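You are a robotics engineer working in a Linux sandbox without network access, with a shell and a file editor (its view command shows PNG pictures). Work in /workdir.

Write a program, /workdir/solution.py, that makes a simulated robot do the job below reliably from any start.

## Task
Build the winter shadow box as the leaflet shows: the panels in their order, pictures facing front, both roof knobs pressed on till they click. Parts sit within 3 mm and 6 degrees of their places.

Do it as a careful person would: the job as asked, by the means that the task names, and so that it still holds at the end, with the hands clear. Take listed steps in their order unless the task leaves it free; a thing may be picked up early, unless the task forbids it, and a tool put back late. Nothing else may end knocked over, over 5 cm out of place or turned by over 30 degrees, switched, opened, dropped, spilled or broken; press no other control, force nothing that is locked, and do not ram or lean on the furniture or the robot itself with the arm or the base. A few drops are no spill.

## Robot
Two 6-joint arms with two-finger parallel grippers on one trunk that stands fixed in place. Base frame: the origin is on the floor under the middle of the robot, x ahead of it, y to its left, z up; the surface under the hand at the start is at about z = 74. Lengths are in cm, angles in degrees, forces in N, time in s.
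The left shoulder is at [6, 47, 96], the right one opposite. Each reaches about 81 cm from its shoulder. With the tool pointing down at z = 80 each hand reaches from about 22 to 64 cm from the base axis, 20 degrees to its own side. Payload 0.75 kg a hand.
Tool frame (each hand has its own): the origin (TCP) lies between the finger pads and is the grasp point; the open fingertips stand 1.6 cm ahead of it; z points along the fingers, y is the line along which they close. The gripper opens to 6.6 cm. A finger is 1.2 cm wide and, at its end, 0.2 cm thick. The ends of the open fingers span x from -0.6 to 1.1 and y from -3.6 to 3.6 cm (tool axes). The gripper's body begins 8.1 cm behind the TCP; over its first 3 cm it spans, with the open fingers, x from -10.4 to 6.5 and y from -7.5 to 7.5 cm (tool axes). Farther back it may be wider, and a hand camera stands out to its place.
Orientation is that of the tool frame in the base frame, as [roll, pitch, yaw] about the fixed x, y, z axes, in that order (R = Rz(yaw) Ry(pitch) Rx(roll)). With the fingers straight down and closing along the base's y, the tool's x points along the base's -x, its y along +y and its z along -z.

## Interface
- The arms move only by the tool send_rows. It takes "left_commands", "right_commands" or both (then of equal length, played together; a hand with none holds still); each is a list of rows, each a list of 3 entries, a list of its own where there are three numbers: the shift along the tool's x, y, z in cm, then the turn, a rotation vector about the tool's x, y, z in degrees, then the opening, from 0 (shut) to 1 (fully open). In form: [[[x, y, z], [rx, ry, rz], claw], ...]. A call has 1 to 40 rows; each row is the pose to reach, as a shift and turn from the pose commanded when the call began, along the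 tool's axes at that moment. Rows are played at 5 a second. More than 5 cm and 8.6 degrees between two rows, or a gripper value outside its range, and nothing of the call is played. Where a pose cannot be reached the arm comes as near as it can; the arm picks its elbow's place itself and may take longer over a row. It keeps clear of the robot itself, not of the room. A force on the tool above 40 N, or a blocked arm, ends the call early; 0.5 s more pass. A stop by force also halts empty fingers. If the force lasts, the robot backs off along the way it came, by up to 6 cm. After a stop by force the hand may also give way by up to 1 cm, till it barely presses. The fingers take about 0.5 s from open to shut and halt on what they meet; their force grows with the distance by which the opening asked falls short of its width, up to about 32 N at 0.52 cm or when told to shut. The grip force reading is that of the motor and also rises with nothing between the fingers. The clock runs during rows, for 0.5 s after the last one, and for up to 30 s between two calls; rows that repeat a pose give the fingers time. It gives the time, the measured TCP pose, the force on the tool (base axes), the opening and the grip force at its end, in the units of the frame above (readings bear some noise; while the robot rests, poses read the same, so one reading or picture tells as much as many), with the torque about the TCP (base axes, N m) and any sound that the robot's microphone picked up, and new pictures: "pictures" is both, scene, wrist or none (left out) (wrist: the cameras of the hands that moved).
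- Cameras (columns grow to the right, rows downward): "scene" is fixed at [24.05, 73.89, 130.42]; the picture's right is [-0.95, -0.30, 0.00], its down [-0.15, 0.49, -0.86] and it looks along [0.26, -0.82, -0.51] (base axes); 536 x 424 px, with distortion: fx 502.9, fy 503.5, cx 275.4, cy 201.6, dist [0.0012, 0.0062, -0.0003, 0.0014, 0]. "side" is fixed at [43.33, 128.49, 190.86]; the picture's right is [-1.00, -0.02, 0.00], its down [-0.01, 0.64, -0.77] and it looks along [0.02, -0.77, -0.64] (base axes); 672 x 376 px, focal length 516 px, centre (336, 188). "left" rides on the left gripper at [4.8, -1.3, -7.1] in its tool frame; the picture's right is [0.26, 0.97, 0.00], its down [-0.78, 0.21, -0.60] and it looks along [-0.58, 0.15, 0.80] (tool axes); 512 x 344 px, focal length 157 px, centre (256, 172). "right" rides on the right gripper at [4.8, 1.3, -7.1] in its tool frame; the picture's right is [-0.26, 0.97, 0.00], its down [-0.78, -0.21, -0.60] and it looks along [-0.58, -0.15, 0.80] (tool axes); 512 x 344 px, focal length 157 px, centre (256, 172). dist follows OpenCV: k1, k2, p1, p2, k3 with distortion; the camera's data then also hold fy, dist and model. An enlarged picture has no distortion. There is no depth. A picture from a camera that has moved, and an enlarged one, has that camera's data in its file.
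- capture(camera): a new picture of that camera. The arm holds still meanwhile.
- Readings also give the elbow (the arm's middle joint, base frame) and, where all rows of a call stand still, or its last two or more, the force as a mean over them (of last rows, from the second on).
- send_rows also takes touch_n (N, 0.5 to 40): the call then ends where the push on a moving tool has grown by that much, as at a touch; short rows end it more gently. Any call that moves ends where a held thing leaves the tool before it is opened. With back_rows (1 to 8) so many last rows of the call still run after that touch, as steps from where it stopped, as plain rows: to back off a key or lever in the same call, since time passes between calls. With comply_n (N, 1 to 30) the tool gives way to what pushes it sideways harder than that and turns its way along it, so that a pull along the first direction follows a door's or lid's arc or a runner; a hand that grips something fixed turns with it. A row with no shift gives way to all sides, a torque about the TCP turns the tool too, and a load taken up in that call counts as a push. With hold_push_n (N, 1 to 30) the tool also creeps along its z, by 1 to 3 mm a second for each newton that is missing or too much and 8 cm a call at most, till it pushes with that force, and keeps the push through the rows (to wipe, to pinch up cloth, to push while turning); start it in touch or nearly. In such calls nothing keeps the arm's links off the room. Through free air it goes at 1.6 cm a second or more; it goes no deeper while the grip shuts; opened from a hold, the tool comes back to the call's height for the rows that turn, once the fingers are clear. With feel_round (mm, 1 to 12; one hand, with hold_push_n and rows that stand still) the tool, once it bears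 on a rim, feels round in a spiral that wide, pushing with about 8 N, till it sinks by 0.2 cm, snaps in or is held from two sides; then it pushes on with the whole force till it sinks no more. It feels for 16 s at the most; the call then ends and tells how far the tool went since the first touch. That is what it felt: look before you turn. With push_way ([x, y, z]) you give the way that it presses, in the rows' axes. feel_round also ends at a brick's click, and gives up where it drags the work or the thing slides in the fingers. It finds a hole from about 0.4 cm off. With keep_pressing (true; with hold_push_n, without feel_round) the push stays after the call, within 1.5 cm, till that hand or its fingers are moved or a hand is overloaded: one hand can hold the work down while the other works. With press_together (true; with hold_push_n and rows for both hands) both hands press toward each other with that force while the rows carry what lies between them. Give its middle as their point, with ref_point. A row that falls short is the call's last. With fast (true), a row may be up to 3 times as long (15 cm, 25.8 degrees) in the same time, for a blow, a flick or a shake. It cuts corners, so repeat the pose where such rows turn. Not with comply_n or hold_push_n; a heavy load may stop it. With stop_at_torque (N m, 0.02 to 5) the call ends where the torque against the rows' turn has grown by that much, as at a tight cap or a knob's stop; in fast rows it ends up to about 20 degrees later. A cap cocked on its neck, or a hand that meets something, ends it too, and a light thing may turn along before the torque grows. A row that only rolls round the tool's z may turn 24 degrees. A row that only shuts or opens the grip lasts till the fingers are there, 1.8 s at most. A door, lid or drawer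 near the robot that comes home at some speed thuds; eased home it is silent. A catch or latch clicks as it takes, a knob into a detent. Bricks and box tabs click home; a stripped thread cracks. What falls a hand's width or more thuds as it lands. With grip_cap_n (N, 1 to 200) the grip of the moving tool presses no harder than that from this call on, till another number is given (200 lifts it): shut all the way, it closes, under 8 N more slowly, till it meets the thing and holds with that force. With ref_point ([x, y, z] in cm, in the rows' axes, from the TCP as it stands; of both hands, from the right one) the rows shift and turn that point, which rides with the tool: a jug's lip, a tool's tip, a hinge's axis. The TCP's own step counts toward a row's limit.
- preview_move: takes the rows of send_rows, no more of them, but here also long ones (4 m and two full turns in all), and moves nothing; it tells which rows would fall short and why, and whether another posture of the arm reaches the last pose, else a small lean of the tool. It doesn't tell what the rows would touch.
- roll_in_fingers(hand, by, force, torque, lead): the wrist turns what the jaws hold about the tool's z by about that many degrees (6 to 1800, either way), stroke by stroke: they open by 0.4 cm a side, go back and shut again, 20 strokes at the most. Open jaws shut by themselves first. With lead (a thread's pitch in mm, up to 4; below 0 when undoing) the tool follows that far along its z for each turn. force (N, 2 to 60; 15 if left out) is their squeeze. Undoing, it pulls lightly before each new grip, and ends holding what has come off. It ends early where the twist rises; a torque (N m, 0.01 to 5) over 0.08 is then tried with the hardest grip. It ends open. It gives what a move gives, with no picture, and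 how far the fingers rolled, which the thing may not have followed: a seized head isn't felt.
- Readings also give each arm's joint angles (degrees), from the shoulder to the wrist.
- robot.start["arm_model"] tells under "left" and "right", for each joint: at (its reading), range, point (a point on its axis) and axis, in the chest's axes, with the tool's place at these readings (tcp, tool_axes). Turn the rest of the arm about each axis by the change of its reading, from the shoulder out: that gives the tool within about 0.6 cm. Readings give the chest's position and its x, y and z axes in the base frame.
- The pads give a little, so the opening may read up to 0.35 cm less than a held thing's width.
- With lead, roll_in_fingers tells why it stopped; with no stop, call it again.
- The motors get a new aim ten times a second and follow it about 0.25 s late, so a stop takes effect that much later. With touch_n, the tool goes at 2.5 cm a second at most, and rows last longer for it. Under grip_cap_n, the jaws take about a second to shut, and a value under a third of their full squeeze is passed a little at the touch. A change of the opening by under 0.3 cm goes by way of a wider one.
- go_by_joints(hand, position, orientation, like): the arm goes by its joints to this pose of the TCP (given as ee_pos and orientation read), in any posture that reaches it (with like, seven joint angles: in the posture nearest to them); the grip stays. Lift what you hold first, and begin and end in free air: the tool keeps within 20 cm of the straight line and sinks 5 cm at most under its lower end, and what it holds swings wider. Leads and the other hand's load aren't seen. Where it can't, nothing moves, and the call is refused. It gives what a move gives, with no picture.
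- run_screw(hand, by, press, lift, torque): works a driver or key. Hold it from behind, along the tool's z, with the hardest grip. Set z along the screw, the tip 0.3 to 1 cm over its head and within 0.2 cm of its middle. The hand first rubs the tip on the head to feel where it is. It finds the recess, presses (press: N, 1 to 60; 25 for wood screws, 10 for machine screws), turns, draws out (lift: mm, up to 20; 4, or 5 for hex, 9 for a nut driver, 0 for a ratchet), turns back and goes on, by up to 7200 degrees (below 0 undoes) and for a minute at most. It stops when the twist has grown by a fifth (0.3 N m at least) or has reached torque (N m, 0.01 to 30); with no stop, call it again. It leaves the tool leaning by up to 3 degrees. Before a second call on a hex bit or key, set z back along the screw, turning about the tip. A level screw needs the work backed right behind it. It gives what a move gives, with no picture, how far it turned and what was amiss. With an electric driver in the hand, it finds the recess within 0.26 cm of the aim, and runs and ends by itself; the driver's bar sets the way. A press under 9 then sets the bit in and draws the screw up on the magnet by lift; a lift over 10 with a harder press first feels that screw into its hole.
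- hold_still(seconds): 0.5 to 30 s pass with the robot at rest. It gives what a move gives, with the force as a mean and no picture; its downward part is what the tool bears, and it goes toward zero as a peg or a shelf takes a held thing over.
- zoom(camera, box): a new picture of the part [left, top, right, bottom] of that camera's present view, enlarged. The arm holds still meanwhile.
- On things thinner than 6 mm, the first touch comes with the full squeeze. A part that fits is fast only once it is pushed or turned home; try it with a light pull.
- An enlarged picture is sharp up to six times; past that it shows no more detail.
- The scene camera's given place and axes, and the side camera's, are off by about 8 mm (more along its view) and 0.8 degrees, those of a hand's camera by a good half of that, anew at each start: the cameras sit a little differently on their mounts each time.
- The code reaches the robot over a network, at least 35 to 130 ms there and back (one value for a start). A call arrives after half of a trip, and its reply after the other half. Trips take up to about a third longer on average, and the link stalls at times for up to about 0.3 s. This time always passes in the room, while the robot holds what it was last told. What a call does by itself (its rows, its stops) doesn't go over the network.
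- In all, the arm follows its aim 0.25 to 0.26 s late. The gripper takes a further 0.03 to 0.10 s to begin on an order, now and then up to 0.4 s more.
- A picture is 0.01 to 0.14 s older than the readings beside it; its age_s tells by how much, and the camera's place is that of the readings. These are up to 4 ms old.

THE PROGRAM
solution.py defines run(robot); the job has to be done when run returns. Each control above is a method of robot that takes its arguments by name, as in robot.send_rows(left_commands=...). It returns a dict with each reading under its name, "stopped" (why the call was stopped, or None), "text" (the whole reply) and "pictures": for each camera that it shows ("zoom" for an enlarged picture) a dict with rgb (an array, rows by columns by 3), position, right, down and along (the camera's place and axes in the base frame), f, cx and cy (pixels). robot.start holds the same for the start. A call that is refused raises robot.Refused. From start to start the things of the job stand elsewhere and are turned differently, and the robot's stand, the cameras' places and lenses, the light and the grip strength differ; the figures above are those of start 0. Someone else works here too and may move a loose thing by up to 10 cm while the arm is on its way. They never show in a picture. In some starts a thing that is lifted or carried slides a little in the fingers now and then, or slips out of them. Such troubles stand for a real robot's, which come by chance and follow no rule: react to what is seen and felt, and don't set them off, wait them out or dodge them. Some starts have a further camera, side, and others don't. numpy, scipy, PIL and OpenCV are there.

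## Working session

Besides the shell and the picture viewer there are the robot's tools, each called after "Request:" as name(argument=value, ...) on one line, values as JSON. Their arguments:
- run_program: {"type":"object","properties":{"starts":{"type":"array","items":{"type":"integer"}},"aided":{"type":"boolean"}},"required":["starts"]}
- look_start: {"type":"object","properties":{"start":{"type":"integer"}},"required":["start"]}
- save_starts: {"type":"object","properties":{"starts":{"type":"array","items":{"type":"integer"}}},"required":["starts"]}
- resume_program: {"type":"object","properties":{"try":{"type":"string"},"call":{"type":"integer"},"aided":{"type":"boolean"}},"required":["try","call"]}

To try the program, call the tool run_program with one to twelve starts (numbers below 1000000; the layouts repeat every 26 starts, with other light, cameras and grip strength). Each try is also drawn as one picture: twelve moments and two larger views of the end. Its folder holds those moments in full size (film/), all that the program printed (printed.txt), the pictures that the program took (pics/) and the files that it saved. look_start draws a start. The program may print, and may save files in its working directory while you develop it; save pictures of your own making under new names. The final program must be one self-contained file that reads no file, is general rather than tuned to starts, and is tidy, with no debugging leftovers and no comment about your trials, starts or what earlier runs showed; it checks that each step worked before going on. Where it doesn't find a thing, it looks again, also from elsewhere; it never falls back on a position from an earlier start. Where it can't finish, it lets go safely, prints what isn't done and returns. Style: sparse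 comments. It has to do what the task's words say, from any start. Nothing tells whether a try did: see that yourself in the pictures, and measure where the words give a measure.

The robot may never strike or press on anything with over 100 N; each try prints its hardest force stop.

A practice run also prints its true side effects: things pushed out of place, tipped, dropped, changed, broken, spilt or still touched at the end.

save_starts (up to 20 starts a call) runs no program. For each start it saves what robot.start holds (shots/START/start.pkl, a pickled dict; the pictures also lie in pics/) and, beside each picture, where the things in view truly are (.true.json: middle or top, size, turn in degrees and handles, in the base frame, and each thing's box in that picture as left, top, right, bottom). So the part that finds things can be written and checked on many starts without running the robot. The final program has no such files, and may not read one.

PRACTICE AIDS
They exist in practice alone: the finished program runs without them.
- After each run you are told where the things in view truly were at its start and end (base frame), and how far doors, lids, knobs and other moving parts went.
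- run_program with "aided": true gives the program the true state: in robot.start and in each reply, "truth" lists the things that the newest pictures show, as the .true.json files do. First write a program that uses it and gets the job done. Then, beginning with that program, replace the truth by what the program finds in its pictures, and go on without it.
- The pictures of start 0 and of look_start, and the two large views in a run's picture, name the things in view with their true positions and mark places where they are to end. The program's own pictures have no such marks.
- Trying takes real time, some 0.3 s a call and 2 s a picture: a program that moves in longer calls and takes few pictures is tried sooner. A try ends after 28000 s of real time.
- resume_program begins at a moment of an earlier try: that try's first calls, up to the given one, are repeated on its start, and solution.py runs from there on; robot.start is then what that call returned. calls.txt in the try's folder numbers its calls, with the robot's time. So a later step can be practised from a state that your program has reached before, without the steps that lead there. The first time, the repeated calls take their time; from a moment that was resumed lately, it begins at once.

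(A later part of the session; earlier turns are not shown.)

```bash
cd /workdir && sed -n 330,640p src/f_job.py
```

```text
                note("sunk", self.miss(arm.held, place, keys).ravel(), arm.force)
                self.press(arm, self.miss(arm.held, place, keys)[:, 2].max() - 0.1, newtons)
                if arm.clicked():
                    return
        raise Trouble("the %s does not go down into its place" % arm.held.name)


# ---------------------------------------------------------------- the job

class Job(Hands):

    def __init__(self, robot):
        super().__init__(robot)
        self.clicked = set()

    def work_place(self):
        edge = apply(self.board.world(), (0, -15, 0))[0]
        return min(31.0, edge - 10.5), 0.0, -90.0

    def frame_way(self):
        """Poses along which the frame can be carried to the work place."""
        x, y, yaw = start = (*self.frame.T[:2, 3], yaw_of(self.frame.T))
        gx, gy, goal = self.work_place()
        pts, turn, ways = self.obstacles(None, [self.frame] + self.lights), wrap(goal - yaw), []
        for vias in ([], [(gx, gy, yaw)], [(gx, y, yaw)], [(gx, y, yaw), (gx, gy, yaw)]):
            corners = np.array([start] + vias + [(gx, gy, yaw + turn)])
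            way = np.concatenate([np.linspace(a, b, int(np.abs((b - a) / (2, 2, 8)).max()) + 2)[1:] for a, b in zip(corners, corners[1:])])
            way = [self.table.T @ pose((x, y, 0), rot(Z, yaw)) for x, y, yaw in way]
            rooms = [min(2.0, self.room(self.frame.shape, shifted(T, (0, 0, 1)), pts, False)) for T in way]
            ways.append((min(rooms) + np.mean(rooms) - 0.01 * len(way), way))
        note("frame way", [round(w[0], 2) for w in ways])
        return max(ways, key=lambda w: w[0])[1]

    def clear_way(self, light):
        if not light.known:
            return
        way = self.frame_way()
        swept = np.concatenate([apply(T, self.frame.shape.skin[::7]) for T in way])
        end = apply(way[-1], self.frame.shape.skin)
        gaps = [np.linalg.norm(pts[:, :2] - light.world()[:2, 3], axis=1).min() for pts in (swept, end)]
        if light.parent is not self.table or gaps[0] < 4.5 or gaps[1] < 7:
            self.park(light, round_grips(0.75, 6.2), swept)

    def carry_frame(self):
        """Take the frame as far along its way as one grip allows."""
        frame, way, reach = self.frame, self.frame_way(), {}
        pts = self.obstacles(None, [frame])

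        def use(arm, grip):
            q, worst, count = arm.joints(frame.world() @ grip.tool), 0, 0
            for T in way:
                q = arm.joints(shifted(T, (0, 0, 2.5)) @ grip.tool, q, 8)
                if q is None or strain(q) > 5 or self.room(gripper_shape(2, arm.side), shifted(T, (0, 0, 1)) @ grip.tool, pts) < 0.8:
                    break
                worst, count = max(worst, strain(q)), count + 1
            while count and not self.fits(arm, way[count - 1] @ grip.tool, grip.gap, pts, 0.5, 8):
                count -= 1
            reach[arm, grip] = count
            return worst + 20 * (1 - count / len(way)) + 4 * (count < len(way)) if count else None

        choice = self.choose(frame, frame_grips(), use)
        if not choice:
            raise Trouble("the frame cannot be reached")
        arm, way, start = choice[0], way[:reach[choice]], frame.world()
        note("carry", len(way), way[-1][:2, 3].round(), round(yaw_of(way[-1])))
        self.take(frame, *choice)
        tool, lag = inv(frame.T), arm.lag.copy()
        high = [pose((*T[:2, 3], self.table.T[2, 3] + 2.2), rot(Z, yaw_of(T))) @ tool for T in [start] + way]
        try:
            for part in [high[:1]] * 3 + [high[i:i + 4] for i in range(1, len(high), 4)]:
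                for _ in range(2):
                    if not arm.glide(*part, pace=1):
                        break
                    part = part[-1:]
                arm.feel()
                note(" carried", twist(inv(part[-1] @ frame.T) @ frame.world()) * np.r_[1, 1, 1, 57, 57, 57], arm.force, arm.gap)
        finally:
            T = frame.world()
            self.lay(frame, *T[:2, 3], yaw_of(T), 0.8, 3)
            arm.glide(frame.world() @ tool, pace=0.5, learn=False)
            arm.lag = lag
            arm.glide(frame.world() @ tool, learn=False)
            self.let_go(arm, 4.6)
        self.sight(arm, frame)
        note("frame", truly(self, frame))

    def place_frame(self):
        """Bring the frame to where both arms can work on it, with its front to the robot."""
        for _ in range(7):
            x, y, yaw = np.subtract((*self.frame.T[:2, 3], yaw_of(self.frame.T)), self.work_place())
            if -2 < x < 1 and abs(y) < 2.5 and abs(wrap(yaw)) < 6 and self.on_mat(corners_of(self.frame)).max() < -0.1:
                return
            self.carry_frame()
        raise Trouble("the frame does not get to the work place")

    def over(self, thing, grips, places, gap, up, angles):
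        """Fetch a thing and hold it above the best of its places; gives the arm and that place."""
        def use(arm, grip):
            return self.landing(arm, thing, grip.snug, min(gap, grip.gap), self.frame, places)[0]

        for parked in (False, True):
            arm = self.fetch(thing, grips, use)
            place = arm and self.landing(arm, thing, inv(thing.T), round(min(gap, arm.gap + 1.2), 1), self.frame, places)[1]
            if place is not None:
                break
            if parked:
                raise Trouble("the %s cannot be brought to its place" % thing.name)
            self.park(thing, grips, corners_of(self.frame))
        self.rests[thing].append((self.frame, place))
        self.travel(arm, self.holding(arm, shifted(place, (0, 0, up))))
        self.watch(arm, place[:3, 3] + (0, 0, 1), angles)
        return arm, place

    def leave(self, arm, place, sigma, gap, pts):
        """Let go of a thing at its place and look at it."""
        thing = arm.held
        self.let_go(arm, gap)
        self.belief.put(thing, place, sigma, self.frame)
        self.check(arm, thing, pts)
        note("placed", thing.name, twist(inv(place) @ thing.T) * np.r_[1, 1, 1, 57, 57, 57], truly(self, thing), truly(self, self.frame))

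    def sits(self, thing, point, cm, deg):
        """Whether a thing was last seen upright at a point of the frame."""
        return (thing.parent is self.frame and thing not in self.sought and (np.abs(thing.T[:3, 3] - point) < cm).all()
                and thing.T[2, 2] > math.cos(math.radians(deg)))

    def seat_light(self, light, ring):
        point, scene = (*ring, FLOOR), box_round((*ring, 3.5), (6, 5, 3))
        if not self.sits(light, point, 0.2, 5):
            arm, place = self.over(light, round_grips(0.75, 6.2), turns(point, 24), 4.9, 3.5, ((35, 35), (25, 35), (35, 50), (20, 50)))
            light.buried = 0.5  # its foot is easily taken for the ring's rim
            self.sink(arm, place, RING_TOP - FLOOR, np.zeros((1, 3)), 0.05, scene, 0)
            self.leave(arm, place, spread(0.2, (3, 3, 0)), 4.9, scene)
        if not self.sits(light, point, 0.2, 5):
            raise Trouble("the tea light does not sit in its ring")

    def enter(self, arm, y):
        """Start a held panel in a groove. One corner enters first and leans on its wall, which brings the other inside."""
        panel, side = arm.held, -np.sign(arm.held.T[2, 0])
        feet, scene = np.array([(side * 6.4, 0, 0), (-side * 6.4, 0, 0), (0, 0, 10)]), box_round((0, y, 16.5), (7.7, 3, 8.5))

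        def corner(x, depth, tilt):
            return pose((side * x, y, WALL_TOP - depth), rot(Y, side * tilt)) @ pose((-side * 6.4, 0, 0))

        self.travel(arm, self.holding(arm, corner(6.2, -4, 5)))
        self.watch(arm, (0, y, 16), ((40, 30), (40, 42), (-40, 30), (-40, 42), (25, 35), (-25, 35), (25, 50)))
        self.belief.loosen(panel, spread(0.1, 1))
        for _ in range(8):
            self.check(arm, panel, scene)
            miss = self.miss(panel, pose((0, y, WALL_TOP)), feet)[:2]
            note("feet", miss.ravel(), apply(inv(panel.T), TIPS), truly(self, panel))
            if miss[:, 2].max() < -1.0 and np.abs(miss[:, :2]).max() < 0.5:
                return
            if self.align(arm, corner(6.2, -0.55, 5), feet, [(0.12, 0.12, 0.2)] * 2 + [(0.3, 0.3, 0.3)]):
                arm.go_on(self.holding(arm, corner(6.2, 0.7, 5)), pace=0.3)
                miss = self.miss(panel, corner(6.2, 0.7, 5), feet)
                note("enter", miss.ravel(), arm.force)
                if miss[0, 2] < 0.5:
                    drift = np.clip(miss[:2].mean(0), -0.25, 0.25) * (1, 0.7, 0)
                    way = corner(6.64, 0.72, 5), corner(6.58, 1.6, 4), corner(6.4, 2.4, 1.5)
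                    arm.go_on(*(self.holding(arm, shifted(place, -drift)) for place in way), pace=0.3)
                    note("enter", self.miss(panel, way[-1], feet).ravel(), arm.force)
                arm.feel()
        raise Trouble("the %s does not enter its groove" % panel.name)

    def insert(self, panel, y):
        frame, pts = self.frame, self.obstacles(None, [panel])
        scene = box_round((0, y, 9), (7.7, 5, 4.5))

        def at(height):
            return pose((0, y, height))

        def lowest(arm, tool):
            """How low the hand can take the panel."""
            shape, poses = gripper_shape(1.1, arm.side), ((h, frame.world() @ at(h) @ tool) for h in np.arange(FLOOR + 0.2, 9, 0.3))
            return next((h for h, T in poses if arm.joints(T, spare=2) is not None and self.room(shape, T, pts) > 0.4), None)

        def use(arm, grip):
            qs = [arm.joints(frame.world() @ at(h) @ grip.snug, spare=3) for h in (FLOOR + 3, PEG_TOP + 2)]
            h = None if any(q is None for q in qs) else lowest(arm, grip.snug)
            return h and (h - FLOOR) / 2 + max(map(strain, qs))

        if panel.parent is not frame:
            arm = self.fetch(panel, panel_grips(), use)
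            if not arm:
                raise Trouble("the %s cannot be reached" % panel.name)
            self.rests[panel].append((frame, at(FLOOR)))
            self.enter(arm, y)
            pts = self.obstacles(None, [panel])
            h = lowest(arm, inv(panel.T))
            if h:
                arm.go_on(*(self.holding(arm, at(z)) for z in (max(h, WALL_TOP - 3.2), h)), pace=0.7)
                note("down", h, self.miss(panel, at(h), np.zeros((1, 3))).ravel(), arm.force)
            self.leave(arm, at(FLOOR), spread((0.05, 0.02, 0.9), (0.1, 0.3, 0.1)), 1.1, scene)
        if not self.sits(panel, (0, y, FLOOR), 0.3, 3):
            self.tamp(panel, tamp_grips(PANEL_TOP + 0.6, (90, 270)), panel.T[2, 3] - FLOOR + 1, 9)
            self.check(max(self.arms, key=lambda arm: -apart(arm.T, panel.world())[0]), panel, scene)
        if not self.sits(panel, (0, y, FLOOR), 0.3, 3):
            raise Trouble("the %s is not down in its groove" % panel.name)

    def lay_roof(self):
        roof, point = self.roof, (0, PEGS[0][1], WALL_TOP)
        scene, keys = box_round(point, (8, 7, 4)), np.array([(x, 0, 0) for x, _ in PEGS])
        if not self.sits(roof, point, 0.25, 2):
            arm, place = self.over(roof, roof_grips(), turns(point, 2), 6.6, 4.5, ((35, 40), (-35, 40), (20, 50), (-20, 50)))
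            self.sink(arm, place, PEG_TOP - WALL_TOP, keys, 0.08, scene, 3)
            self.leave(arm, place, spread((0.1, 0.1, 0.4), (2, 2, 0.5)), min(6.6, arm.gap + 2), scene)
        if not self.sits(roof, point, 0.25, 2):
            raise Trouble("the roof does not lie on the walls")

    def press_knob(self, knob, peg):
        point, scene = (*peg, WALL_TOP + ROOF_THICK), box_round((*peg, 12.5), (5, 5, 3))
        if not self.sits(knob, point, (0.4, 0.4, 1.1), 25):
            arm, place = self.over(knob, round_grips(0.6, 4.2), turns(point, 24), 3.5, 4, ((35, 25), (-35, 25), (20, 35), (-20, 35)))
            self.sink(arm, place, PEG_TOP - point[2], np.zeros((1, 3)), 0.04, scene, 9)
            self.press(arm, 1.5, 21)
            if arm.clicked():
                self.clicked.add(knob)
            self.leave(arm, place, spread((0.1, 0.1, 0.3), (2, 2, 0)), 3.5, scene)
            if not arm.clicked():
                self.clicked.discard(knob)
        if knob not in self.clicked and self.tamp(knob, tamp_grips(KNOB_TOP + 0.6, range(0, 360, 30)), 2.5, 24):
            self.clicked.add(knob)
            self.check(max(self.arms, key=lambda arm: -apart(arm.T, knob.world())[0]), knob, scene)
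        if knob not in self.clicked or not self.sits(knob, point, 0.4, 10):
            raise Trouble("the knob has not clicked on")

    # ------------------------------------------------------------ when a step fails

    def trace(self, arm, thing):
        """See whether a thing that has left the fingers is where it came from or where it was to go."""
        lost = thing.world()
        self.let_go(arm, 3)
        for parent, T in self.rests[thing]:
            if np.linalg.norm((parent.world() @ T - lost)[:2, 3]) < 2.5:
                self.belief.put(thing, T, spread(0.15, 2), parent)
                if self.look(arm, corners_of(thing), 2).get(thing, 0) > 0.55:
                    return
        self.lay(thing, *lost[:2, 3], yaw_of(lost), 1, 5)
        self.sought.append(thing)

    def recover(self):
        for arm in self.arms:
            if arm.held and arm.gap < 0.06:
                self.trace(arm, arm.held)
            elif arm.held:
                self.rise(arm, 2)
            elif self.room(arm.shape, arm.T, self.obstacles(arm)) < 2:
                self.withdraw(arm)
        if self.frame in self.sought:
            self.find(self.frame)

    def persist(self, step, *args):
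        for attempt in range(5):
            try:
                if attempt:
                    self.recover()
                return step(*args)
            except Trouble as trouble:
                note("TROUBLE", trouble)
                if attempt == 4:
                    raise

    def steps(self):
        yield "finding the parts", self.survey
        for light in self.lights:
            yield "room for the frame", self.clear_way, light
        yield "the frame's place", self.place_frame
        for i, (light, ring) in enumerate(zip(self.lights, RINGS)):
            yield "tea light %d" % (i + 1), self.seat_light, light, ring
            yield "the frame's place", self.place_frame
        for panel, y in zip(self.panels, GROOVES):
            yield panel.name, self.insert, panel, y
        yield "roof", self.lay_roof
        for i, (knob, peg) in enumerate(zip(self.knobs, PEGS)):
            yield "knob %d" % (i + 1), self.press_knob, knob, peg

    def finish(self):
        """Put down whatever is still held and take the hands away."""
        with contextlib.suppress(Trouble, self.robot.Refused):
            self.recover()
        for arm in self.arms:
            with contextlib.suppress(Trouble, self.robot.Refused):
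                if arm.held:
                    self.park(arm.held, [], np.zeros((1, 3)))
            with contextlib.suppress(Trouble, self.robot.Refused):
                if arm.held:
                    self.let_go(arm, 6.6)
                self.aside(arm)


def run(robot):
    job = Job(robot)
    steps = list(job.steps())
    try:
        while steps:
            checkpoint(job)
            job.persist(*steps[0][1:])
            steps.pop(0)
        print("The shadow box is built.")
    except (Trouble, robot.Refused) as trouble:
        print("Stopped: %s. Not done: %s." % (trouble, ", ".join(dict.fromkeys(step[0] for step in steps))))
    finally:
        job.finish()
```

```bash
cd /workdir && cat src/e_bench.py src/e_find.py src/rec.py
```

```text
# ---------------------------------------------------------------- the bench

DOWN = np.diag([-1.0, 1, -1])
TIPS = np.array([0.42, 0, 1.6])


def facing(z, x):
    """Tool axes that point along z, with the camera side towards x."""
    z = unit(z)
    y = unit(np.cross(z, x))
    return np.c_[np.cross(y, z), y, z]


def tips_at(p, R):
    return pose(np.asarray(p, float) - R @ TIPS, R)


def corners_of(thing):
    return apply(thing.world(), thing.shape.corners.reshape(-1, 3))


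class Bench:
    """The robot, what it knows of the things before it, and its ways to look and to get about."""

    def __init__(self, robot):
        self.robot, self.belief = robot, Belief()
        self.table = self.belief.add("table")
        self.belief.put(self.table, pose((0, 0, 74)), spread((0, 0, 0.3), 0))
        self.left, self.right = self.arms = [Arm(robot, name, self.belief) for name in SIDE]
        self.left.both = self.right.both = self.arms
        add = self.belief.add
        self.board, self.frame, self.roof = add("board", board_shape()), add("frame", frame_shape()), add("roof", roof_shape())
        self.panels = [add(name + " panel", panel_shape(name)) for name in PANELS]
        self.lights = [add("tea light", light_shape()) for _ in RINGS]
        self.knobs = [add("knob", knob_shape()) for _ in PEGS]
        self.things = [self.board, self.frame, self.roof] + self.panels + self.lights + self.knobs
        self.sought, self.missed = list(self.things), []

    def other(self, arm):
        return self.left if arm is self.right else self.right

    def on_mat(self, pts):
        """How far points lie inside the mat's edge."""
        if not self.board.known:
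            return np.ones(len(pts))
        return ((38.5, 15) - np.abs(apply(inv(self.board.world()), pts)[:, :2])).min(1)

    def ground(self, pts):
        return self.table.T[2, 3] + MAT_TOP * (self.on_mat(pts) > -0.3)

    def lay(self, thing, x, y, yaw, cm, deg):
        """Believe a thing to lie on the table, the mat or the mat's edge, within cm and deg."""
        T, size = pose((x, y, 0), rot(Z, yaw)), np.ptp(thing.shape.skin[:, 0])
        inside, middle = self.on_mat(apply(T, thing.shape.skin)).max(), self.on_mat(T[None, :3, 3])[0]
        askew = inside > -cm and middle < cm + 0.3
        T[2, 3] = MAT_TOP * (0.6 if askew else middle > 0)
        tilt = min(5, 25 / size) if askew else 0.05
        self.belief.put(thing, T, spread((cm, cm, 0.25 if askew else 0.02), (tilt, tilt, deg)), self.table)
        thing.buried = 0.0

    # ------------------------------------------------------------ room to move

    def obstacles(self, arm=None, without=()):
        """Points on all that an arm must keep clear of."""
        skip = set(without) | {arm}
        pts = [apply(n.world(), n.shape.skin) for n in self.things if n.known and not skip & set(n.chain())]
        if arm and self.other(arm) not in skip:
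            other = self.other(arm)
            joints = links(other.shoulder, other.q)[1]
            ball = 4.5 * np.vstack([np.eye(3), -np.eye(3)])
            pts += [apply(other.T, other.shape.skin[::3]), (np.linspace(joints[2], joints[3], 12)[:, None] + ball).reshape(-1, 3)]
        return np.concatenate(pts + [np.zeros((1, 3))])

    def room(self, shape, T, pts, floor=True):
        """The gap between a shape at a pose and the nearest of the points or the ground, up to 3 cm."""
        corners = apply(T, shape.corners.reshape(-1, 3))
        least = min(3.0, (corners[:, 2] - self.ground(corners)).min() + 0.2) if floor else 3.0
        near = apply(inv(T), pts[((pts > corners.min(0) - 3) & (pts < corners.max(0) + 3)).all(1)])
        return (shape.solids[..., :3] @ near.T + shape.solids[..., 3:]).max(1).min(initial=least)

    def route(self, arm, goal):
        """Readings by which an arm gets to a goal, clear of everything."""
        pts, hand = self.obstacles(arm), gripper_shape(round(max(arm.gap, 6.6 * arm.grip), 1), arm.side)

        def room(q):
            T = arm.pose_at(q)
            load = self.room(arm.held.shape, T @ arm.held.T, pts) if arm.held else 3
            return min(self.room(hand, T, pts), load)

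        ends = [(q, room(q)) for q in (arm.q, goal)]

        def clear(a, b):
            n = int(np.abs(b - a) @ (55, 55, 45, 25, 25, 14) / 1.5) + 2
            for s in self.belief.rng.permutation(np.linspace(0, 1, n)):
                q = a + s * (b - a)
                if room(q) < min([2.2] + [min(0.65 * r, r - 0.1) + 3 * np.abs(q - end).sum() for end, r in ends]):
                    return False
            return True

        if clear(arm.q, goal):
            return [goal]
        for attempt in range(150):
            vias = []
            for end in (arm.q, goal):
                lift = self.belief.rng.uniform(0, 0.3 + 0.004 * attempt)
                via = end + lift * np.array([0, -1, 0.4, 0, 0.4, 0]) + self.belief.rng.normal(size=6) * 0.003 * attempt
                vias.append(np.clip(via, *LIMITS))
            way = [arm.q] + vias + [goal]
            if all(clear(a, b) for a, b in zip(way, way[1:])):
                return way[1:]
        raise Trouble("no free way for the %s arm" % arm.name)

    def travel(self, arm, T):
        goal = arm.joints(T)
        if goal is None:
            raise Trouble("the %s arm cannot reach" % arm.name)
        for pace in (3, 1.5):
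            stopped = arm.swing(self.route(arm, goal), pace)
            arm.feel()
            if not stopped:
                return
        raise Trouble("the %s arm was stopped: %s" % (arm.name, stopped))

    def aside(self, arm):
        """Take an arm out of the other's way."""
        T = tips_at((27, 33 * arm.side, 101), facing((0.2, 0, -1), -X))
        if apart(arm.T, T)[0] > 6:
            self.travel(arm, T)

    # ------------------------------------------------------------ looking

    def view(self, arm, pts=None, margin=1.0):
        """A picture from a hand, enlarged to show the points, or else all that lies clear of the fingers."""
        lens, size = arm.lens, np.array(arm.lens["rgb"].shape[1::-1], float)
        lo, hi = size * (0.2266, 0), size * (0.7734, 0.5465)
        if pts is not None:
            P = apply(inv(arm.camera.world()), np.reshape(pts, (-1, 3)))
            depth = np.maximum(P[:, 2:], 2)
            uv, pad = lens["f"] * P[:, :2] / depth + (lens["cx"], lens["cy"]), lens["f"] * margin / depth
            lo, hi = np.clip((uv - pad).min(0), 0, size), np.clip((uv + pad).max(0), 0, size)
        half = size / 2 * np.clip(((hi - lo) / size).max(), 1 / 6, 0.9)
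        mid = np.clip((lo + hi) / 2, half, size - half)
        box = np.round(np.r_[mid - half, mid + half], 1).tolist()
        return self.taken(arm, self.robot.zoom(camera=arm.name, box=box)["pictures"]["zoom"])

    def taken(self, arm, pic):
        """The joints creep at rest, so each picture's own place counts as a reading."""
        arm.follow(camera_pose(pic) @ inv(arm.mount), arm.q)
        return View(pic, arm.camera)

    def study(self, view):
        """Fit the known things to a picture; tells those that were seen."""
        seen, self.missed = self.belief.match(view, [n for n in self.things if n not in self.sought])
        note("  look", view.camera.name, {n.name: round(float(s), 2) for n, s in seen.items()}, "MISSED %s" % [n.name for n in self.missed] if self.missed else "")
        return seen

    def look(self, arm, pts=None, margin=1.0):
        return self.study(self.view(arm, pts, margin))

    def viewpoint(self, at, eye, up=Z):
        """The tool pose that has its camera at eye and sees a point clear of the fingers."""
        return pose(eye, facing(np.subtract(at, eye), up) @ rot(Y, 5)) @ pose((-4.8, 0, 7.1))

    def calibrate(self, arm):
        """Learn from the fingertips where the camera truly sits on the hand."""
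        good = 0
        for attempt, gap in enumerate((6.6, 3.5, 5, 3.5, 6.6, 4)):
            if attempt % 2 == 0:
                self.travel(arm, tips_at((30 + attempt, 36 * arm.side, 92), facing((0.1 * attempt, 0.1 * arm.side, -1), arm.side * Y)))
            for _ in range(2):
                arm.fingers(gap, pictures="wrist")
            tips = arm.shape.edges[:, :6].reshape(-1, 3)
            seen, _ = self.belief.match(self.view(arm, apply(arm.T, tips), 0.8), [arm], 0.7)
            good += arm in seen
            note("  fingers", arm.name, seen.values(), arm.camera.T[:3, 3])
            if good == 2:
                return
        raise Trouble("the %s camera does not show its fingers" % arm.name)


# ---------------------------------------------------------------- finding things

# Camera places, and the points of the table seen from there, for the left arm; the right arm's are mirrored.
OUTLOOKS = [((36, 22, 122), (50, 22)), ((36, 18, 121), (54, 0)), ((36, 22, 122), (36, 12)), ((36, 22, 122), (66, 22)),
            ((44, 42, 116), (58, 38)), ((44, 42, 116), (38, 38)), ((35, 6, 112), (62, 0)), ((35, 6, 112), (40, 0))]
IN_SLOT = spread((0.12, 0.04, 0.02), (2.5, 0.1, 0.3))


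class Finder(Bench):

    def __init__(self, robot):
        super().__init__(robot)
        self.votes, self.counts = np.zeros((len(SLOTS), len(PANELS))), np.zeros(len(SLOTS))

    def candidates(self, view, thing, yaws, level, part):
        """The places on the ground at which a thing, with that part of it in view, best fits a picture's edges."""
        back, pitch = inv(view.camera.world()), 0.3 * 2 ** level
        solids = np.concatenate([p for n, p in self.belief.blocks(view).items() if thing not in n.chain()])
        pixels = np.moveaxis(np.mgrid[2:view.size[0]:4, 2:view.size[1]:4], 0, -1)
        clear = np.pad(~hidden(200 * view.rays(pixels.reshape(-1, 2)), solids).reshape(pixels.shape[:2]), 1)
        spots = np.moveaxis(np.mgrid[20:73 if thing is self.frame else 80:pitch, -70:60:pitch, 0:1], 0, -1).reshape(-1, 3)
        spots[:, 2] = self.ground(spots) if thing is not self.board else self.table.T[2, 3] + MAT_TOP
        P = apply(back, spots)
        near = (P[:, 2] > 5) & view.inside(view.project(P), 200 if thing is self.board else 0)
        spots, found = spots[near], []
        cells = np.floor(spots[:, :2] / 15) @ (100, 1)
        for group in (spots[cells == c] for c in np.unique(cells)):
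            mid = group.mean(0)
            for yaw in yaws:
                T = back @ pose(mid, rot(Z, yaw))
                S = outline(thing.shape, T, view, 2 ** level + 1, 300)
                S = chosen(S, S["kind"] != LINE)
                S = chosen(S, np.unique(np.linspace(0, len(S["uv"]) - 1, 60 * (level + 1) if len(S["uv"]) else 0).astype(int)))
                if not thing.shape.convex:
                    S = chosen(S, ~hidden(S["pts"], planes_in(T, thing.shape.solids, -0.04)))
                uv = view.project(S["pts"] + ((group - mid) @ back[:3, :3].T)[:, None])
                shown = clear[tuple(np.moveaxis(np.clip(uv // 4 + 1, 0, np.subtract(clear.shape, 1)).astype(int), -1, 0))]
                score = (view.rough_score(uv, S["normal"], S["paint"], level) * shown).sum(1) / (shown.sum(1) + 0.2 * shown.shape[1] + 1)
                score[shown.sum(1) < part * shown.shape[1]] = 0
                found += [(score[i], *group[i, :2], yaw) for i in np.argsort(-score)[:25] if score[i] > 0.02]
        best = []
        for score, x, y, yaw in sorted(found, reverse=True):
            if len(best) < 6 and all(math.hypot(x - u, y - v) > 3 * pitch or abs(wrap(yaw - w)) > 20 for u, v, w in best):
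                best.append((x, y, yaw))
                note("    cand", thing.name, round(score, 3), np.array(best[-1]))
        return best

    def locate(self, view, thing):
        """Search a picture for a thing; tells whether it is there."""
        yaws, level, part, need, merit = {self.board: (range(-120, -59, 3), 3, 0.3, 0.55, 80), self.frame: (range(0, 360, 8), 2, 0.75, 0.65, 80),
                                          self.roof: (range(0, 180, 5), 1, 0.75, 0.68, 20)}.get(thing, ([0], 0, 0.8, 0.62, 2.5))

        def suppose(x, y, yaw):
            if thing is self.board:
                self.belief.put(thing, pose((x, y, MAT_TOP), rot(Z, yaw)), spread((2, 2, 0), (0, 0, 2.5)), self.table)
            else:
                self.lay(thing, x, y, yaw, 0.3 * 2 ** level + 0.2, 4 * (len(yaws) > 1))

        before, fits = thing.known and (*thing.world()[:2, 3], yaw_of(thing.world())), []
        for place in self.candidates(view, thing, yaws, level, part):
            suppose(*place)
            fit = self.belief.fit(view, [thing])
            if fit:
                note("    fit", thing.name, np.array(place), fit["count"], fit["share"], round(fit["merit"], 1))
            if fit and fit["merit"] > merit and fit["share"][0] > need:
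                fits.append((fit["merit"], place))
        if fits and thing is self.frame:
            # The walls look alike from both ends; the picture must tell on which the rings lie.
            x, y, yaw = max(fits)[1]
            other = (*apply(pose((x, y, 0), rot(Z, yaw)), (0, 2 * PEGS[0][1], 0))[:2], yaw + 180)
            suppose(*other)
            fits = [max(fits), ((self.belief.fit(view, [thing]) or {"merit": 0})["merit"], other)]
            note("    ends", fits)
            fits *= int(abs(fits[0][0] - fits[1][0]) > 20)
        if fits:
            suppose(*max(fits)[1])
            self.belief.match(view, [thing])
            self.sought.remove(thing)
            note("found", thing.name, truly(self, thing))
        elif before:
            suppose(*before)
        else:
            thing.known = False
        return bool(fits)

    def sort_panels(self, view):
        """Tell by their colours which panel stands in which slot."""
        rim = np.array([(x, 0, z) for x in np.linspace(-5.7, 5.7, 20) for z in np.linspace(2, 9.3, 13) if abs(x) > 5.5 or z > 9])
        for panel, slot in zip(self.panels, SLOTS):
            self.belief.put(panel, pose((*slot, 0)), IN_SLOT, self.board)
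        back, blocks = inv(view.camera.world()), self.belief.blocks(view)
        for i, panel in enumerate(self.panels):
            pts = apply(back @ panel.world(), rim)
            pts = pts[(pts[:, 2] > 5) & view.inside(view.project(pts))]
            pts = pts[~hidden(pts, np.concatenate([p for n, p in blocks.items() if n is not panel]))]
            if len(pts):
                colours = view.read(view.project(pts)[None])[0]
                self.votes[i] += [likeness(colours, PAINTS.index(name)).sum() for name in PANELS]
                self.counts[i] += len(pts)
        shares = self.votes / np.maximum(self.counts, 1)[:, None]
        slots, names = optimize.linear_sum_assignment(shares, maximize=True)
        note("slots", self.counts, names, shares[slots, names], np.sort(shares, 1)[:, -2])
        if self.counts.min() >= 25 and shares[slots, names].min() > 0.25:
            for i, j in zip(slots, names):
                self.belief.put(self.panels[j], pose((*SLOTS[i], 0)), IN_SLOT, self.board)
                self.sought.remove(self.panels[j])

    def scan(self, view):
        """Search a picture for all that is sought."""
        if self.board in self.sought and not self.locate(view, self.board):
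            return
        self.study(view)
        self.sought += [n for n in self.missed if n in self.lights + self.knobs + [self.roof] and n.parent is self.table]
        if set(self.panels) <= set(self.sought):
            self.sort_panels(view)
        for thing in list(self.sought):
            if thing not in self.panels and (thing is not self.roof or self.frame not in self.sought):
                self.locate(view, thing)

    def find(self, *things):
        """Look from one place after another until the things are found."""
        self.sought += [n for n in things if n not in self.sought]
        outlooks = [(arm, np.multiply(eye, (1, arm.side, 1)), np.array([x, y * arm.side, self.table.T[2, 3]]))
                    for eye, (x, y) in OUTLOOKS for arm in self.arms if not arm.held]
        if things[0].known:
            last = things[0].world()[:3, 3]
            outlooks.sort(key=lambda o: np.linalg.norm((o[2] - last) * (1, 0.4, 0)))
        for arm, eye, at in outlooks + outlooks[:6]:
            try:
                if abs(eye[1]) < 15 or arm.side * self.other(arm).T[1, 3] > -15:
                    self.aside(self.other(arm))
                arm.grip = 1.0
                self.travel(arm, self.viewpoint(at, eye, -X))
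            except Trouble:
                continue
            self.scan(self.view(arm))
            if not set(things) & set(self.sought):
                return
        raise Trouble("the %s is not to be found" % next(n.name for n in things if n in self.sought))

    def survey(self):
        """Find everything, then look again from lower down to learn how the arms truly stand."""
        for arm in self.arms:
            self.calibrate(arm)
        try:
            self.find(*self.things)
        except Trouble:
            if {self.board, self.frame, *self.panels} & set(self.sought):
                raise
        for arm in self.arms:
            self.aside(self.other(arm))
            y = np.clip(self.board.T[1, 3], -6, 6)
            for at, eye, up in (((52, y + 14 * arm.side, 77), (34, 26 * arm.side, 108), -X), ((52, y + 8 * arm.side, 77), (40, 30 * arm.side, 106), Z)):
                with contextlib.suppress(Trouble):
                    self.travel(arm, self.viewpoint(at, eye, up))
                    self.look(arm)

    def sight(self, arm, thing):
        """Look at a thing from close by; one that is not there is sought anew."""
        for doubt in (0.3, 1.2):
            if thing.parent is self.table:
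                self.belief.loosen(thing, spread((doubt, doubt, 0), (0, 0, 4 * doubt)))
            elif thing.parent is self.board:
                self.belief.loosen(thing, IN_SLOT)
            if thing in self.look(arm, corners_of(thing), 2 + 2 * doubt):
                return
        if thing not in self.panels:
            self.sought.append(thing)
        raise Trouble("the %s is not where it was" % thing.name)

import pickle as _pk, time as _tm, traceback as _tb, os as _os
np.set_printoptions(precision=2, suppress=True, linewidth=200)
_out = open('notes.txt', 'w'); _st = {'call': 0, 't': 0, 'n': 0}
def note(*a): print('[%d %.0fs]' % (_st['call'], _st['t']), *a, file=_out, flush=True)
_fit = Belief.fit
def _fit2(self, view, things):
    b = _fit(self, view, things)
    if getattr(self, 'quiet', 0): return b
    im = np.ascontiguousarray(view.rgb[..., ::-1])
    if b:
        for u, w, k in zip(b['S']['uv'], b['fit'], b['S']['kind']):
            if k != LINE: cv2.circle(im, tuple(np.round(u * 8).astype(int).tolist()), 7, (0, 255, 0) if w > .3 else (255, 0, 255), -1, cv2.LINE_AA, 3)
    cv2.putText(im, '%d %s' % (_st['call'], view.camera.name[:5]), (4, 14), 0, .5, (0, 0, 255), 2)
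    cv2.imwrite('o%04d.jpg' % _st['call'], im); return b
Belief.fit = _fit2
class _Rec:
    def __init__(s, r):
        s._r = r; s.start = r.start; s.Refused = r.Refused; s.log = [('start', {}, s._pack(r.start))]
    def _pack(s, d):
        d = dict(d); d['pictures'] = {k: {**v, 'rgb': cv2.imencode('.png', v['rgb'])[1]} for k, v in d.get('pictures', {}).items()}
        return d
    def __getattr__(s, n):
        f = getattr(s._r, n)
        def g(**k):
            _st['call'] += 1
            try: d = f(**k)
            except s._r.Refused as e:
                s.log.append((n, k, 'REFUSED ' + str(e))); note('REFUSED', e); raise
            _st['t'] = d.get('time', _st['t'])
            if d.get('truth'): _st['truth'] = d['truth']
            if d.get('stopped'): note('STOP', d['stopped'][:150])
            for key in d:
                if 'sound' in key or 'hear' in key: note('SOUND', key, d[key])
            s.log.append((n, k, s._pack(d))); return d
        return g
_run = run
def run(robot):
    r = _Rec(robot); t = _tm.process_time(); w = _tm.time()
    try: _run(r)
    except Exception: open('trace.txt','w').write(_tb.format_exc()); print(_tb.format_exc()[-700:])
    finally:
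        _pk.dump(r.log, open('log.pkl', 'wb')); print('cpu %.0f wall %.0f' % (_tm.process_time() - t, _tm.time() - w))
def truly(b, node):
    T = _st.get('truth') or []
    key = {'tea light': 'light', 'frame': 'frame', 'roof': 'roof board'}.get(node.name, node.name)
    c = corners_of(node); mid = apply(node.world(), (0, 0, node.shape.corners[..., 2].max() / 2))
    t = min((t for t in T if key in t['name']), key=lambda t: np.linalg.norm(mid - t['centre']), default=None)
    return ('|', mid.round(1), round(yaw_of(node.world()))) + (('T', t['centre'], t['yaw'], t['tilt']) if t else ())
def _enc(v, N):
    if isinstance(v, Node): return ('node', N.index(v))
    if isinstance(v, dict): return {_enc(k, N): _enc(x, N) for k, x in v.items()}
    return type(v)(_enc(x, N) for x in v) if isinstance(v, (list, set, tuple)) else v
def _dec(v, N):
    if isinstance(v, tuple) and len(v) == 2 and isinstance(v[0], str) and v[0] == 'node': return N[v[1]]
    if isinstance(v, dict): return {_dec(k, N): _dec(x, N) for k, x in v.items()}
    return type(v)(_dec(x, N) for x in v) if isinstance(v, (list, set, tuple)) else v
def checkpoint(b):
    N = b.belief.nodes
    def plain(n): return _enc({k: v for k, v in vars(n).items() if k not in ('robot', 'belief', 'shape', 'lens', 'reply')}, N)
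    _pk.dump(([plain(n) for n in N], b.belief.P, plain(b)), open('ck%d.pkl' % _st['call'], 'wb')); note('CHECKPOINT')
def restore(b, S, call):
    N = b.belief.nodes; _st['call'] = call
    for n, d in zip(N + [b], S[0] + [S[2]]): vars(n).update(_dec(d, N))
    b.belief.P = S[1]
    for a in b.arms: a.read({**b.robot.start, 'pictures': {}})
```

```bash
cd /workdir && cat src/c_see.py; cat st.sh nn.sh
```

```text
# ---------------------------------------------------------------- pictures

def hidden(pts, solids):
    """Which points lie behind one of the solids; both are given in the camera's frame."""
    if not len(solids) or not len(pts):
        return np.zeros(len(pts), bool)
    flat = solids.reshape(-1, 4).astype(np.float32)
    rate = (flat[:, :3] @ pts.T.astype(np.float32)).reshape(-1, 6, len(pts))
    rate[rate == 0] = 1e-9
    t = -flat[:, 3].reshape(-1, 6, 1) / rate
    enter = np.where(rate < 0, t, -np.inf).max(1)
    leave = np.where(rate > 0, t, np.inf).min(1)
    return ((enter < leave) & (enter < 0.998) & (leave > 0)).any(0)


def planes_in(T, solids, grow=0.0):
    n = solids[..., :3] @ T[:3, :3].T
    return np.concatenate([n, (solids[..., 3] - n @ T[:3, 3] - grow)[..., None]], -1)


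def outline(shape, T, view, spacing, margin):
    """Points on the edges that face the camera; T is the shape's pose in the camera's frame."""
    e = shape.edges
    to_eye = inv(T)[:3, 3] - (e[:, 0:3] + e[:, 3:6]) / 2
    d1, d2 = (to_eye * e[:, 6:9]).sum(1), (to_eye * e[:, 9:12]).sum(1)
    rim = (d1 > 0) != (d2 > 0)
    keep = np.flatnonzero(np.where(e[:, 16] == OUTLINE, rim, (d1 > 0) | (d2 > 0)))
    a, b = apply(T, e[keep, 0:3]), apply(T, e[keep, 3:6])
    pieces = np.ceil(np.linalg.norm(b - a, axis=1) / 1.5).astype(int)
    i = np.repeat(np.arange(len(a)), pieces)
    d = (b - a)[i] / pieces[i, None]
    a = a[i] + d * (np.arange(len(i)) - (np.cumsum(pieces) - pieces)[i])[:, None]
    ok = (a[:, 2] > 2) & (a[:, 2] + d[:, 2] > 2)
    a, d, k = a[ok], d[ok], keep[i][ok]
    ua, ub = view.project(a), view.project(a + d)
    ok = view.inside((ua + ub) / 2, margin + 60)
    a, d, k, run = a[ok], d[ok], k[ok], (ub - ua)[ok]
    length = np.linalg.norm(run, axis=1) + 1e-9
    ends = np.cumsum(length * np.where(e[k, 16] == LINE, 0.3, 1))
    s = np.arange(spacing / 2, ends[-1] if len(ends) else 0, spacing)
    i = np.searchsorted(ends, s)
    pts = a[i] + d[i] * (1 - (ends[i] - s) / np.diff(ends, prepend=0)[i])[:, None]
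    uv, k = view.project(pts), k[i]
    normal = run[i][:, ::-1] * (1, -1) / length[i, None]
    outward = view.project(pts + 0.01 * e[k, 12:15] @ T[:3, :3].T) - uv
    normal *= np.where((outward * normal).sum(1) < 0, -1, 1)[:, None]
    kind = np.where(rim[k] & (e[k, 16] == STEP), OUTLINE, e[k, 16]).astype(int)
    found = {"pts": pts, "uv": uv, "normal": normal, "paint": e[k, 15].astype(int), "kind": kind, "edge": k}
    return chosen(found, view.inside(uv, margin))


def chosen(samples, ok):
    return {k: v[ok] for k, v in samples.items()}


class View:
    """One picture, with the camera node that took it."""

    def __init__(self, pic, camera):
        self.camera, self.rgb, self.f = camera, pic["rgb"], pic["f"]
        self.c = np.array([pic["cx"], pic["cy"]]) - 0.5
        if pic.get("dist") is not None:
            K = np.array([[self.f, 0, self.c[0]], [0, self.f, self.c[1]], [0, 0, 1]])
            lens = K.copy()
            lens[1, 1] = pic.get("fy", self.f)
            self.rgb = cv2.undistort(self.rgb, lens, np.array(pic["dist"], float), None, K)
        self.img = self.rgb.astype(np.float32)
        self.size = np.array(self.rgb.shape[1::-1])
        self.levels = {}

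    def project(self, pts):
        return self.f * pts[..., :2] / pts[..., 2:] + self.c

    def rays(self, uv):
        uv = (np.asarray(uv, float) - self.c) / self.f
        return np.concatenate([uv, np.ones(uv.shape[:-1] + (1,))], -1)

    def inside(self, uv, margin=0):
        return ((uv > -margin) & (uv < self.size - 1 + margin)).all(-1)

    def read(self, uv):
        uv = uv.astype(np.float32)
        return cv2.remap(self.img, uv[..., 0], uv[..., 1], cv2.INTER_LINEAR, borderMode=cv2.BORDER_REPLICATE)

    def peaks(self, S, reach):
        """Offsets and strengths of the picture's edges along each sample's normal, and the contrast to be had there."""
        s = np.arange(-reach - 4, reach + 5)
        line = S["uv"][:, None] + S["normal"][:, None] * s[None, :, None]
        along = (S["normal"][:, ::-1] * (1, -1))[:, None]
        C = sum(self.read(line + a * along) for a in (-1.5, 0, 1.5)) / 3
        D, grey = ndimage.gaussian_filter1d(C, 0.8, axis=1, order=1), C.mean(2)
        level = ndimage.uniform_filter1d(grey, 5, axis=1)
        ridge = np.maximum(3 * (ndimage.gaussian_filter1d(grey, 0.9, axis=1) - ndimage.gaussian_filter1d(grey, 2, axis=1)), 0)
        kind = S["kind"][:, None]
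        g = np.select([kind == GAP, kind == LINE], [np.maximum(-D.mean(2), 0), ridge / 3], np.linalg.norm(D, axis=2) / 1.73)
        a, b, c = g[:, 3:-5], g[:, 4:-4], g[:, 5:-3]
        top = (b >= a) & (b > c)
        offset = s[4:-4] + np.where(top, (a - c) / (2 * (a - 2 * b + c) - 1e-9), 0)
        q = (b / (level[:, 4:-4] + 15)) ** 2
        strength = top * q / (q + np.where(kind == GAP, 0.04, 0.018) ** 2)
        paint = S["paint"][:, None]
        inner, outer = likeness(C[:, 2:-6], paint), likeness(C[:, 6:-2], paint)
        darker = np.clip(8 * (grey[:, 6:-2] - grey[:, 2:-6]) / (level[:, 4:-4] + 15), -1, 1)
        alike = outer * np.where(PALE[paint], 1 - np.maximum(-darker, 0), 1)
        contrast = np.where((kind == OUTLINE) & ~TAWNY[paint], 1 - 0.6 * alike, 1)
        return offset, strength * inner * contrast, contrast[:, reach]

    def maps(self, level):
        """Edge strength by direction, and likeness to each paint, in a picture shrunk by 2**level."""
        if level not in self.levels:
            k = 2 ** level
            small = cv2.resize(self.img, None, fx=1 / k, fy=1 / k, interpolation=cv2.INTER_AREA)
            soft = cv2.GaussianBlur(small, (0, 0), 0.6)
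            gx, gy = (cv2.Sobel(soft, cv2.CV_32F, *d, ksize=3) / 8 for d in ((1, 0), (0, 1)))
            light = cv2.blur(soft.mean(2), (3, 3)) + 15
            xx, xy, yy = ((a * b).mean(2) / light ** 2 for a, b in ((gx, gx), (gx, gy), (gy, gy)))
            power, angle = (xx + yy) / (xx + yy + 0.045 ** 2), 0.5 * np.arctan2(2 * xy, xx - yy)
            edges = []
            for a in np.arange(8) * math.pi / 8:
                e = cv2.GaussianBlur(power * np.cos(angle - a) ** 8, (0, 0), 0.9)
                edges.append(e - 0.8 * cv2.GaussianBlur(e, (0, 0), 5))
            paints = [cv2.GaussianBlur(cv2.dilate(likeness(small, p).astype(np.float32), np.ones((3, 3))), (0, 0), 0.7)
                      for p in range(len(PAINTS))]
            self.levels[level] = [np.pad(np.array(m, np.float32), ((0, 0), (1, 1), (1, 1))) for m in (edges, paints)]
        return self.levels[level]

    def rough_score(self, uv, normal, paint, level):
        """How well sample places (guesses x samples x 2) lie on edges of their paint."""
        edges, paints = self.maps(level)
        h, w = edges.shape[1:]
        at = (uv + 0.5) / 2 ** level + 1
        cell = np.clip(at[..., 1], 0, h - 1).astype(np.int32) * w + np.clip(at[..., 0], 0, w - 1).astype(np.int32)
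        way = np.round(np.arctan2(normal[..., 1], normal[..., 0]) * 8 / math.pi).astype(np.int32) % 8
        return edges.ravel()[way * (h * w) + cell] * paints.ravel()[paint * (h * w) + cell]


# ---------------------------------------------------------------- where things are

def adjoint(T):
    R, t = T[:3, :3], T[:3, 3]
    return np.block([[R, np.cross(t, R.T).T], [np.zeros((3, 3)), R]])


def spread(cm, deg):
    return np.r_[np.broadcast_to(cm, 3), np.radians(np.broadcast_to(deg, 3))]


class Node:
    """A pose relative to a parent; its uncertainty is a block of the belief's covariance."""

    def __init__(self, name, cols, shape=None):
        self.name, self.cols, self.shape = name, cols, shape
        self.T, self.parent, self.known = np.eye(4), None, False
        self.basis, self.buried = np.eye(6), 0.0

    def local(self, delta=None):
        return self.T if delta is None else self.T @ step(self.basis @ delta[self.cols])

    def world(self, delta=None):
        return self.parent.world(delta) @ self.local(delta) if self.parent else self.local(delta)

    def chain(self):
        return [self] + (self.parent.chain() if self.parent else [])

    def commit(self, delta):
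        self.T = self.local(delta)


class Belief:
    """Poses of hands, cameras and things with one joint covariance, kept up from pictures."""

    def __init__(self):
        self.nodes, self.P = [], np.zeros((0, 0))
        self.rng = np.random.default_rng(0)

    def room_for(self, n):
        self.P = np.pad(self.P, (0, n))
        return np.arange(len(self.P) - n, len(self.P))

    def add(self, name, shape=None):
        self.nodes.append(Node(name, self.room_for(6), shape))
        return self.nodes[-1]

    def put(self, node, T, sigma, parent=None):
        """Set a node anew; T is relative to the parent."""
        node.T, node.parent, node.known = T, parent, True
        self.P[node.cols], self.P[:, node.cols] = 0, 0
        self.loosen(node, sigma)

    def loosen(self, node, sigma, about=None):
        """Add doubt to a node's pose, in its own axes or in those of a pose relative to it."""
        G = np.diag(sigma) if about is None else adjoint(about) * sigma
        self.P[np.ix_(node.cols, node.cols)] += G @ G.T

    def motion(self, node, other, delta=None, frame=None):
        """How the state moves node relative to other, as a twist in the given frame (other's own)."""
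        if frame is None:
            frame = other.world(delta)
        B, back = np.zeros((6, len(self.P))), inv(frame)
        for sign, end in ((1, node), (-1, other)):
            for n in end.chain() if end else []:
                B[:, n.cols] += sign * adjoint(back @ n.world(delta)) @ n.basis
        return B

    def doubt(self, node, other):
        """Standard deviations of node's pose relative to other, in node's axes."""
        B = self.motion(node, other, frame=node.world())
        return np.sqrt(np.diag(B @ self.P @ B.T))

    def hand_to(self, node, parent):
        """Let node ride with another parent from now on."""
        W = node.world()
        F = np.eye(len(self.P))
        F[node.cols] = self.motion(node, parent, frame=W)
        self.P = F @ self.P @ F.T
        node.T, node.parent = inv(parent.world()) @ W if parent else W, parent

    def commit(self, delta):
        for n in self.nodes:
            n.commit(delta)

    def tell(self, H, miss, sigma):
        """A linear measurement: H @ delta = miss, within sigma."""
        K = self.P @ H.T @ np.linalg.inv(H @ self.P @ H.T + np.diag(np.square(sigma)))
        self.P = self.P - K @ H @ self.P
        self.commit(K @ miss)

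    def blocks(self, view, delta=None, margin=0):
        """The solids of each thing that may show in a picture, in the camera's frame."""
        back, blocks = inv(view.camera.world(delta)), {}
        for n in (n for n in self.nodes if n.shape and n.known):
            T = back @ n.world(delta)
            c = apply(T, n.shape.corners)
            uv = view.project(np.concatenate([c[..., :2], np.maximum(c[..., 2:], 0.01)], -1))
            seen = (c[..., 2].max(1) > 1) & (uv.max(1) > -margin - 5).all(1) & (uv.min(1) < view.size + margin + 5).all(1)
            planes = planes_in(T, n.shape.solids[seen])
            blocks[n] = planes[planes[..., 3].max(1, initial=0) > (1.2 if n is view.camera.parent else 0)]
        return blocks

    def samples(self, view, things, delta, spacing=5, margin=-5, lines=True):
        back, blocks, parts = inv(view.camera.world(delta)), self.blocks(view, delta, margin), []
        for i, n in enumerate(things):
            S = outline(n.shape, back @ n.world(delta), view, spacing, margin)
            if not lines:
                S = chosen(S, S["kind"] != LINE)
            if n.buried:
                S = chosen(S, apply(inv(back @ n.world(delta)), S["pts"])[:, 2] > n.buried)
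            solids = [p - (0, 0, 0, -0.04 if m is n else m.shape.blur) for m, p in blocks.items() if m is not n or not n.shape.convex]
            S["thing"] = np.full(len(S["uv"]), i)
            parts.append(chosen(S, ~hidden(S["pts"], np.concatenate(solids))))
        return {k: np.concatenate([p[k] for p in parts]) for k in parts[0]}

    def flow(self, view, things, delta, S, root):
        """Each sample's motion in the picture (samples x 2 x state), for the whitened state."""
        P = S["pts"]
        J = np.zeros((len(P), 2, root.shape[1]))
        g = np.concatenate([np.broadcast_to(np.eye(2), (len(P), 2, 2)), -P[:, :2, None] / P[:, 2:, None]], 2) * (view.f / P[:, 2:, None])
        g = np.concatenate([g, np.cross(P[:, None], g)], 2)
        for i, n in enumerate(things):
            J[S["thing"] == i] = g[S["thing"] == i] @ (self.motion(n, view.camera, delta) @ root)
        return J

    def guesses(self, view, things, root):
        """A few states under which the things lie roughly on the picture's edges."""
        zero = np.zeros(root.shape[1])
        S = self.samples(view, things, None, 3, 30, lines=False)
        if len(S["uv"]) < 10:
            return [zero]
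        S = chosen(S, np.unique(np.linspace(0, len(S["uv"]) - 1, 350).astype(int)))
        J = self.flow(view, things, None, S, root).reshape(-1, len(zero))
        _, size, axes = np.linalg.svd(J / math.sqrt(len(S["uv"])), full_matrices=False)
        if size[0] < 1.5:
            return [zero]
        k = min(9, max(1, (size > 0.5).sum()))
        size, axes = size[:k], axes[:k]
        J, uv = (J @ axes.T).T.astype(np.float32), S["uv"].astype(np.float32)
        top = int(np.clip(math.ceil(math.log2(size[0] / 9)), 0, 3))
        z = self.rng.normal(size=(4000 if size[0] > 5 else 1000, k)) * 1.25
        z[0] = 0
        for level in [top] + list(range(top, -1, -1)) + [0]:
            z = z.astype(np.float32)
            score = view.rough_score(uv + (z @ J).reshape(len(z), -1, 2), S["normal"], S["paint"], level)
            score = score.mean(1) - 0.0008 * (z * z).sum(1)
            order, best = np.argsort(-score)[:400], []
            while len(order) and len(best) < 16:
                best.append(z[order[0]])
                order = order[np.linalg.norm((z[order] - best[-1]) * size, axis=1) > 2 * 2 ** level + 1]
            best = np.array(best)
            jitter = self.rng.normal(size=(len(best), 120, k)) * np.minimum(1.3 * 2 ** level / size, 0.8)
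            jitter *= np.linspace(0, 1.3, 120)[:, None]
            z = (best[:, None] + jitter).reshape(-1, k)
        return [zero] + list(best[:5] @ axes)

    def refine(self, view, things, root, z, rounds):
        for sigma, lines in rounds:
            S = self.samples(view, things, root @ z, lines=lines)
            if len(S["uv"]) < 8:
                return None
            J = np.einsum("na,nak->nk", S["normal"], self.flow(view, things, root @ z, S, root))
            offset, strength, contrast = view.peaks(S, int(2 * sigma + 2.5))
            noise = 0.5 ** 2 + (0.02 * view.f / S["pts"][:, 2]) ** 2
            start, rows = z, np.arange(len(J))
            for _ in range(3):
                miss = offset - (J @ (z - start))[:, None]
                fit = strength * np.exp(-0.5 * (miss / sigma) ** 2)
                pick = fit.argmax(1)
                fit, miss = fit[rows, pick], miss[rows, pick]
                total = np.bincount(S["thing"], fit, len(things))
                w = fit / noise * np.minimum(0.4, 80 / (total + 1))[S["thing"]]
                H = np.eye(len(z)) + J.T @ (J * w[:, None])
                z = z + np.linalg.solve(H, J.T @ (w * miss) - z)
        solid = S["kind"] != LINE
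        count, found, best = (np.bincount(S["thing"], w * solid, len(things)) for w in (1.0, fit, 0.25 + 0.75 * contrast))
        return {"z": z, "H": H, "root": root, "count": count, "share": found / np.maximum(best, 1), "S": S, "fit": fit,
                "merit": (fit - 0.3)[solid].sum() + (fit - 0.15)[~solid].sum() - z @ z}

    def fit(self, view, things):
        """The state that best lays the things' edges on those of a picture."""
        value, vector = np.linalg.eigh(self.P)
        root = vector[:, value > 1e-11] * np.sqrt(value[value > 1e-11])
        moving = np.concatenate([self.motion(n, view.camera) @ root for n in things])
        _, size, axes = np.linalg.svd(moving, full_matrices=False)
        root = root @ axes[size > 1e-7].T
        rounds = ((3.5, False), (2, False), (1.5, True), (1.2, True))
        fits = [f for f in (self.refine(view, things, root, z, rounds) for z in self.guesses(view, things, root)) if f]
        best = max(fits, key=lambda f: f["merit"], default=None)
        return best and self.refine(view, things, root, best["z"], ((1.5, True), (1.2, True)))

    def match(self, view, things, need=0.4):
        """Take in what a picture shows of the things; tells which were seen and which are not where believed."""
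        missed = []
        while things:
            self.last = best = self.fit(view, things)
            if not best:
                break
            shown = best["count"] >= 10
            wrong = shown & (best["share"] < need)
            if wrong.any():
                worst = np.where(wrong, best["share"], 1).argmin()
                missed.append(things[worst])
                things = things[:worst] + things[worst + 1:]
                continue
            root = best["root"]
            self.P = self.P - root @ (np.eye(root.shape[1]) - np.linalg.inv(best["H"])) @ root.T
            self.commit(root @ best["z"])
            return {n: share for n, share, ok in zip(things, best["share"], shown) if ok}, missed
        return {}, missed
# per-run summary: sh st.sh 015
for d in runs/$1_*; do r=$(basename $d); echo "$r $(W=400 sh nn.sh $r | awk '/ sunk /{s++} / enter /{e++} / feet /{f++} / placed /{printf "%s:%s ", substr($3,1,2), (s?s:e/2); s=0;e=0;f=0} /TROUBLE|STOP|heard (thud|pop)|REFUSED/{printf "[%s] ", substr($0,2,48)}')"; done
# compact notes: sh nn.sh run [from call] [to call]
awk -v a=${2:-0} -v b=${3:-99999} '{c=substr($1,2)+0; if(c>=a&&c<=b) print}' runs/$1/notes.txt | sed -E "s/np.float64//g; s/ panel//g; s/ camera//; s/'//g; s/array//g; s/stopped in //; s/\(the readings.*//; s/ [0-9]+s\]/]/; s/[][(),]/ /g; s/: 0\./ ./g; s/([ -])0\.([0-9])/\1.\2/g; s/([0-9]\.[0-9][0-9])[0-9]+/\1/g; s/  */ /g" | cut -c1-${W:-200}
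```

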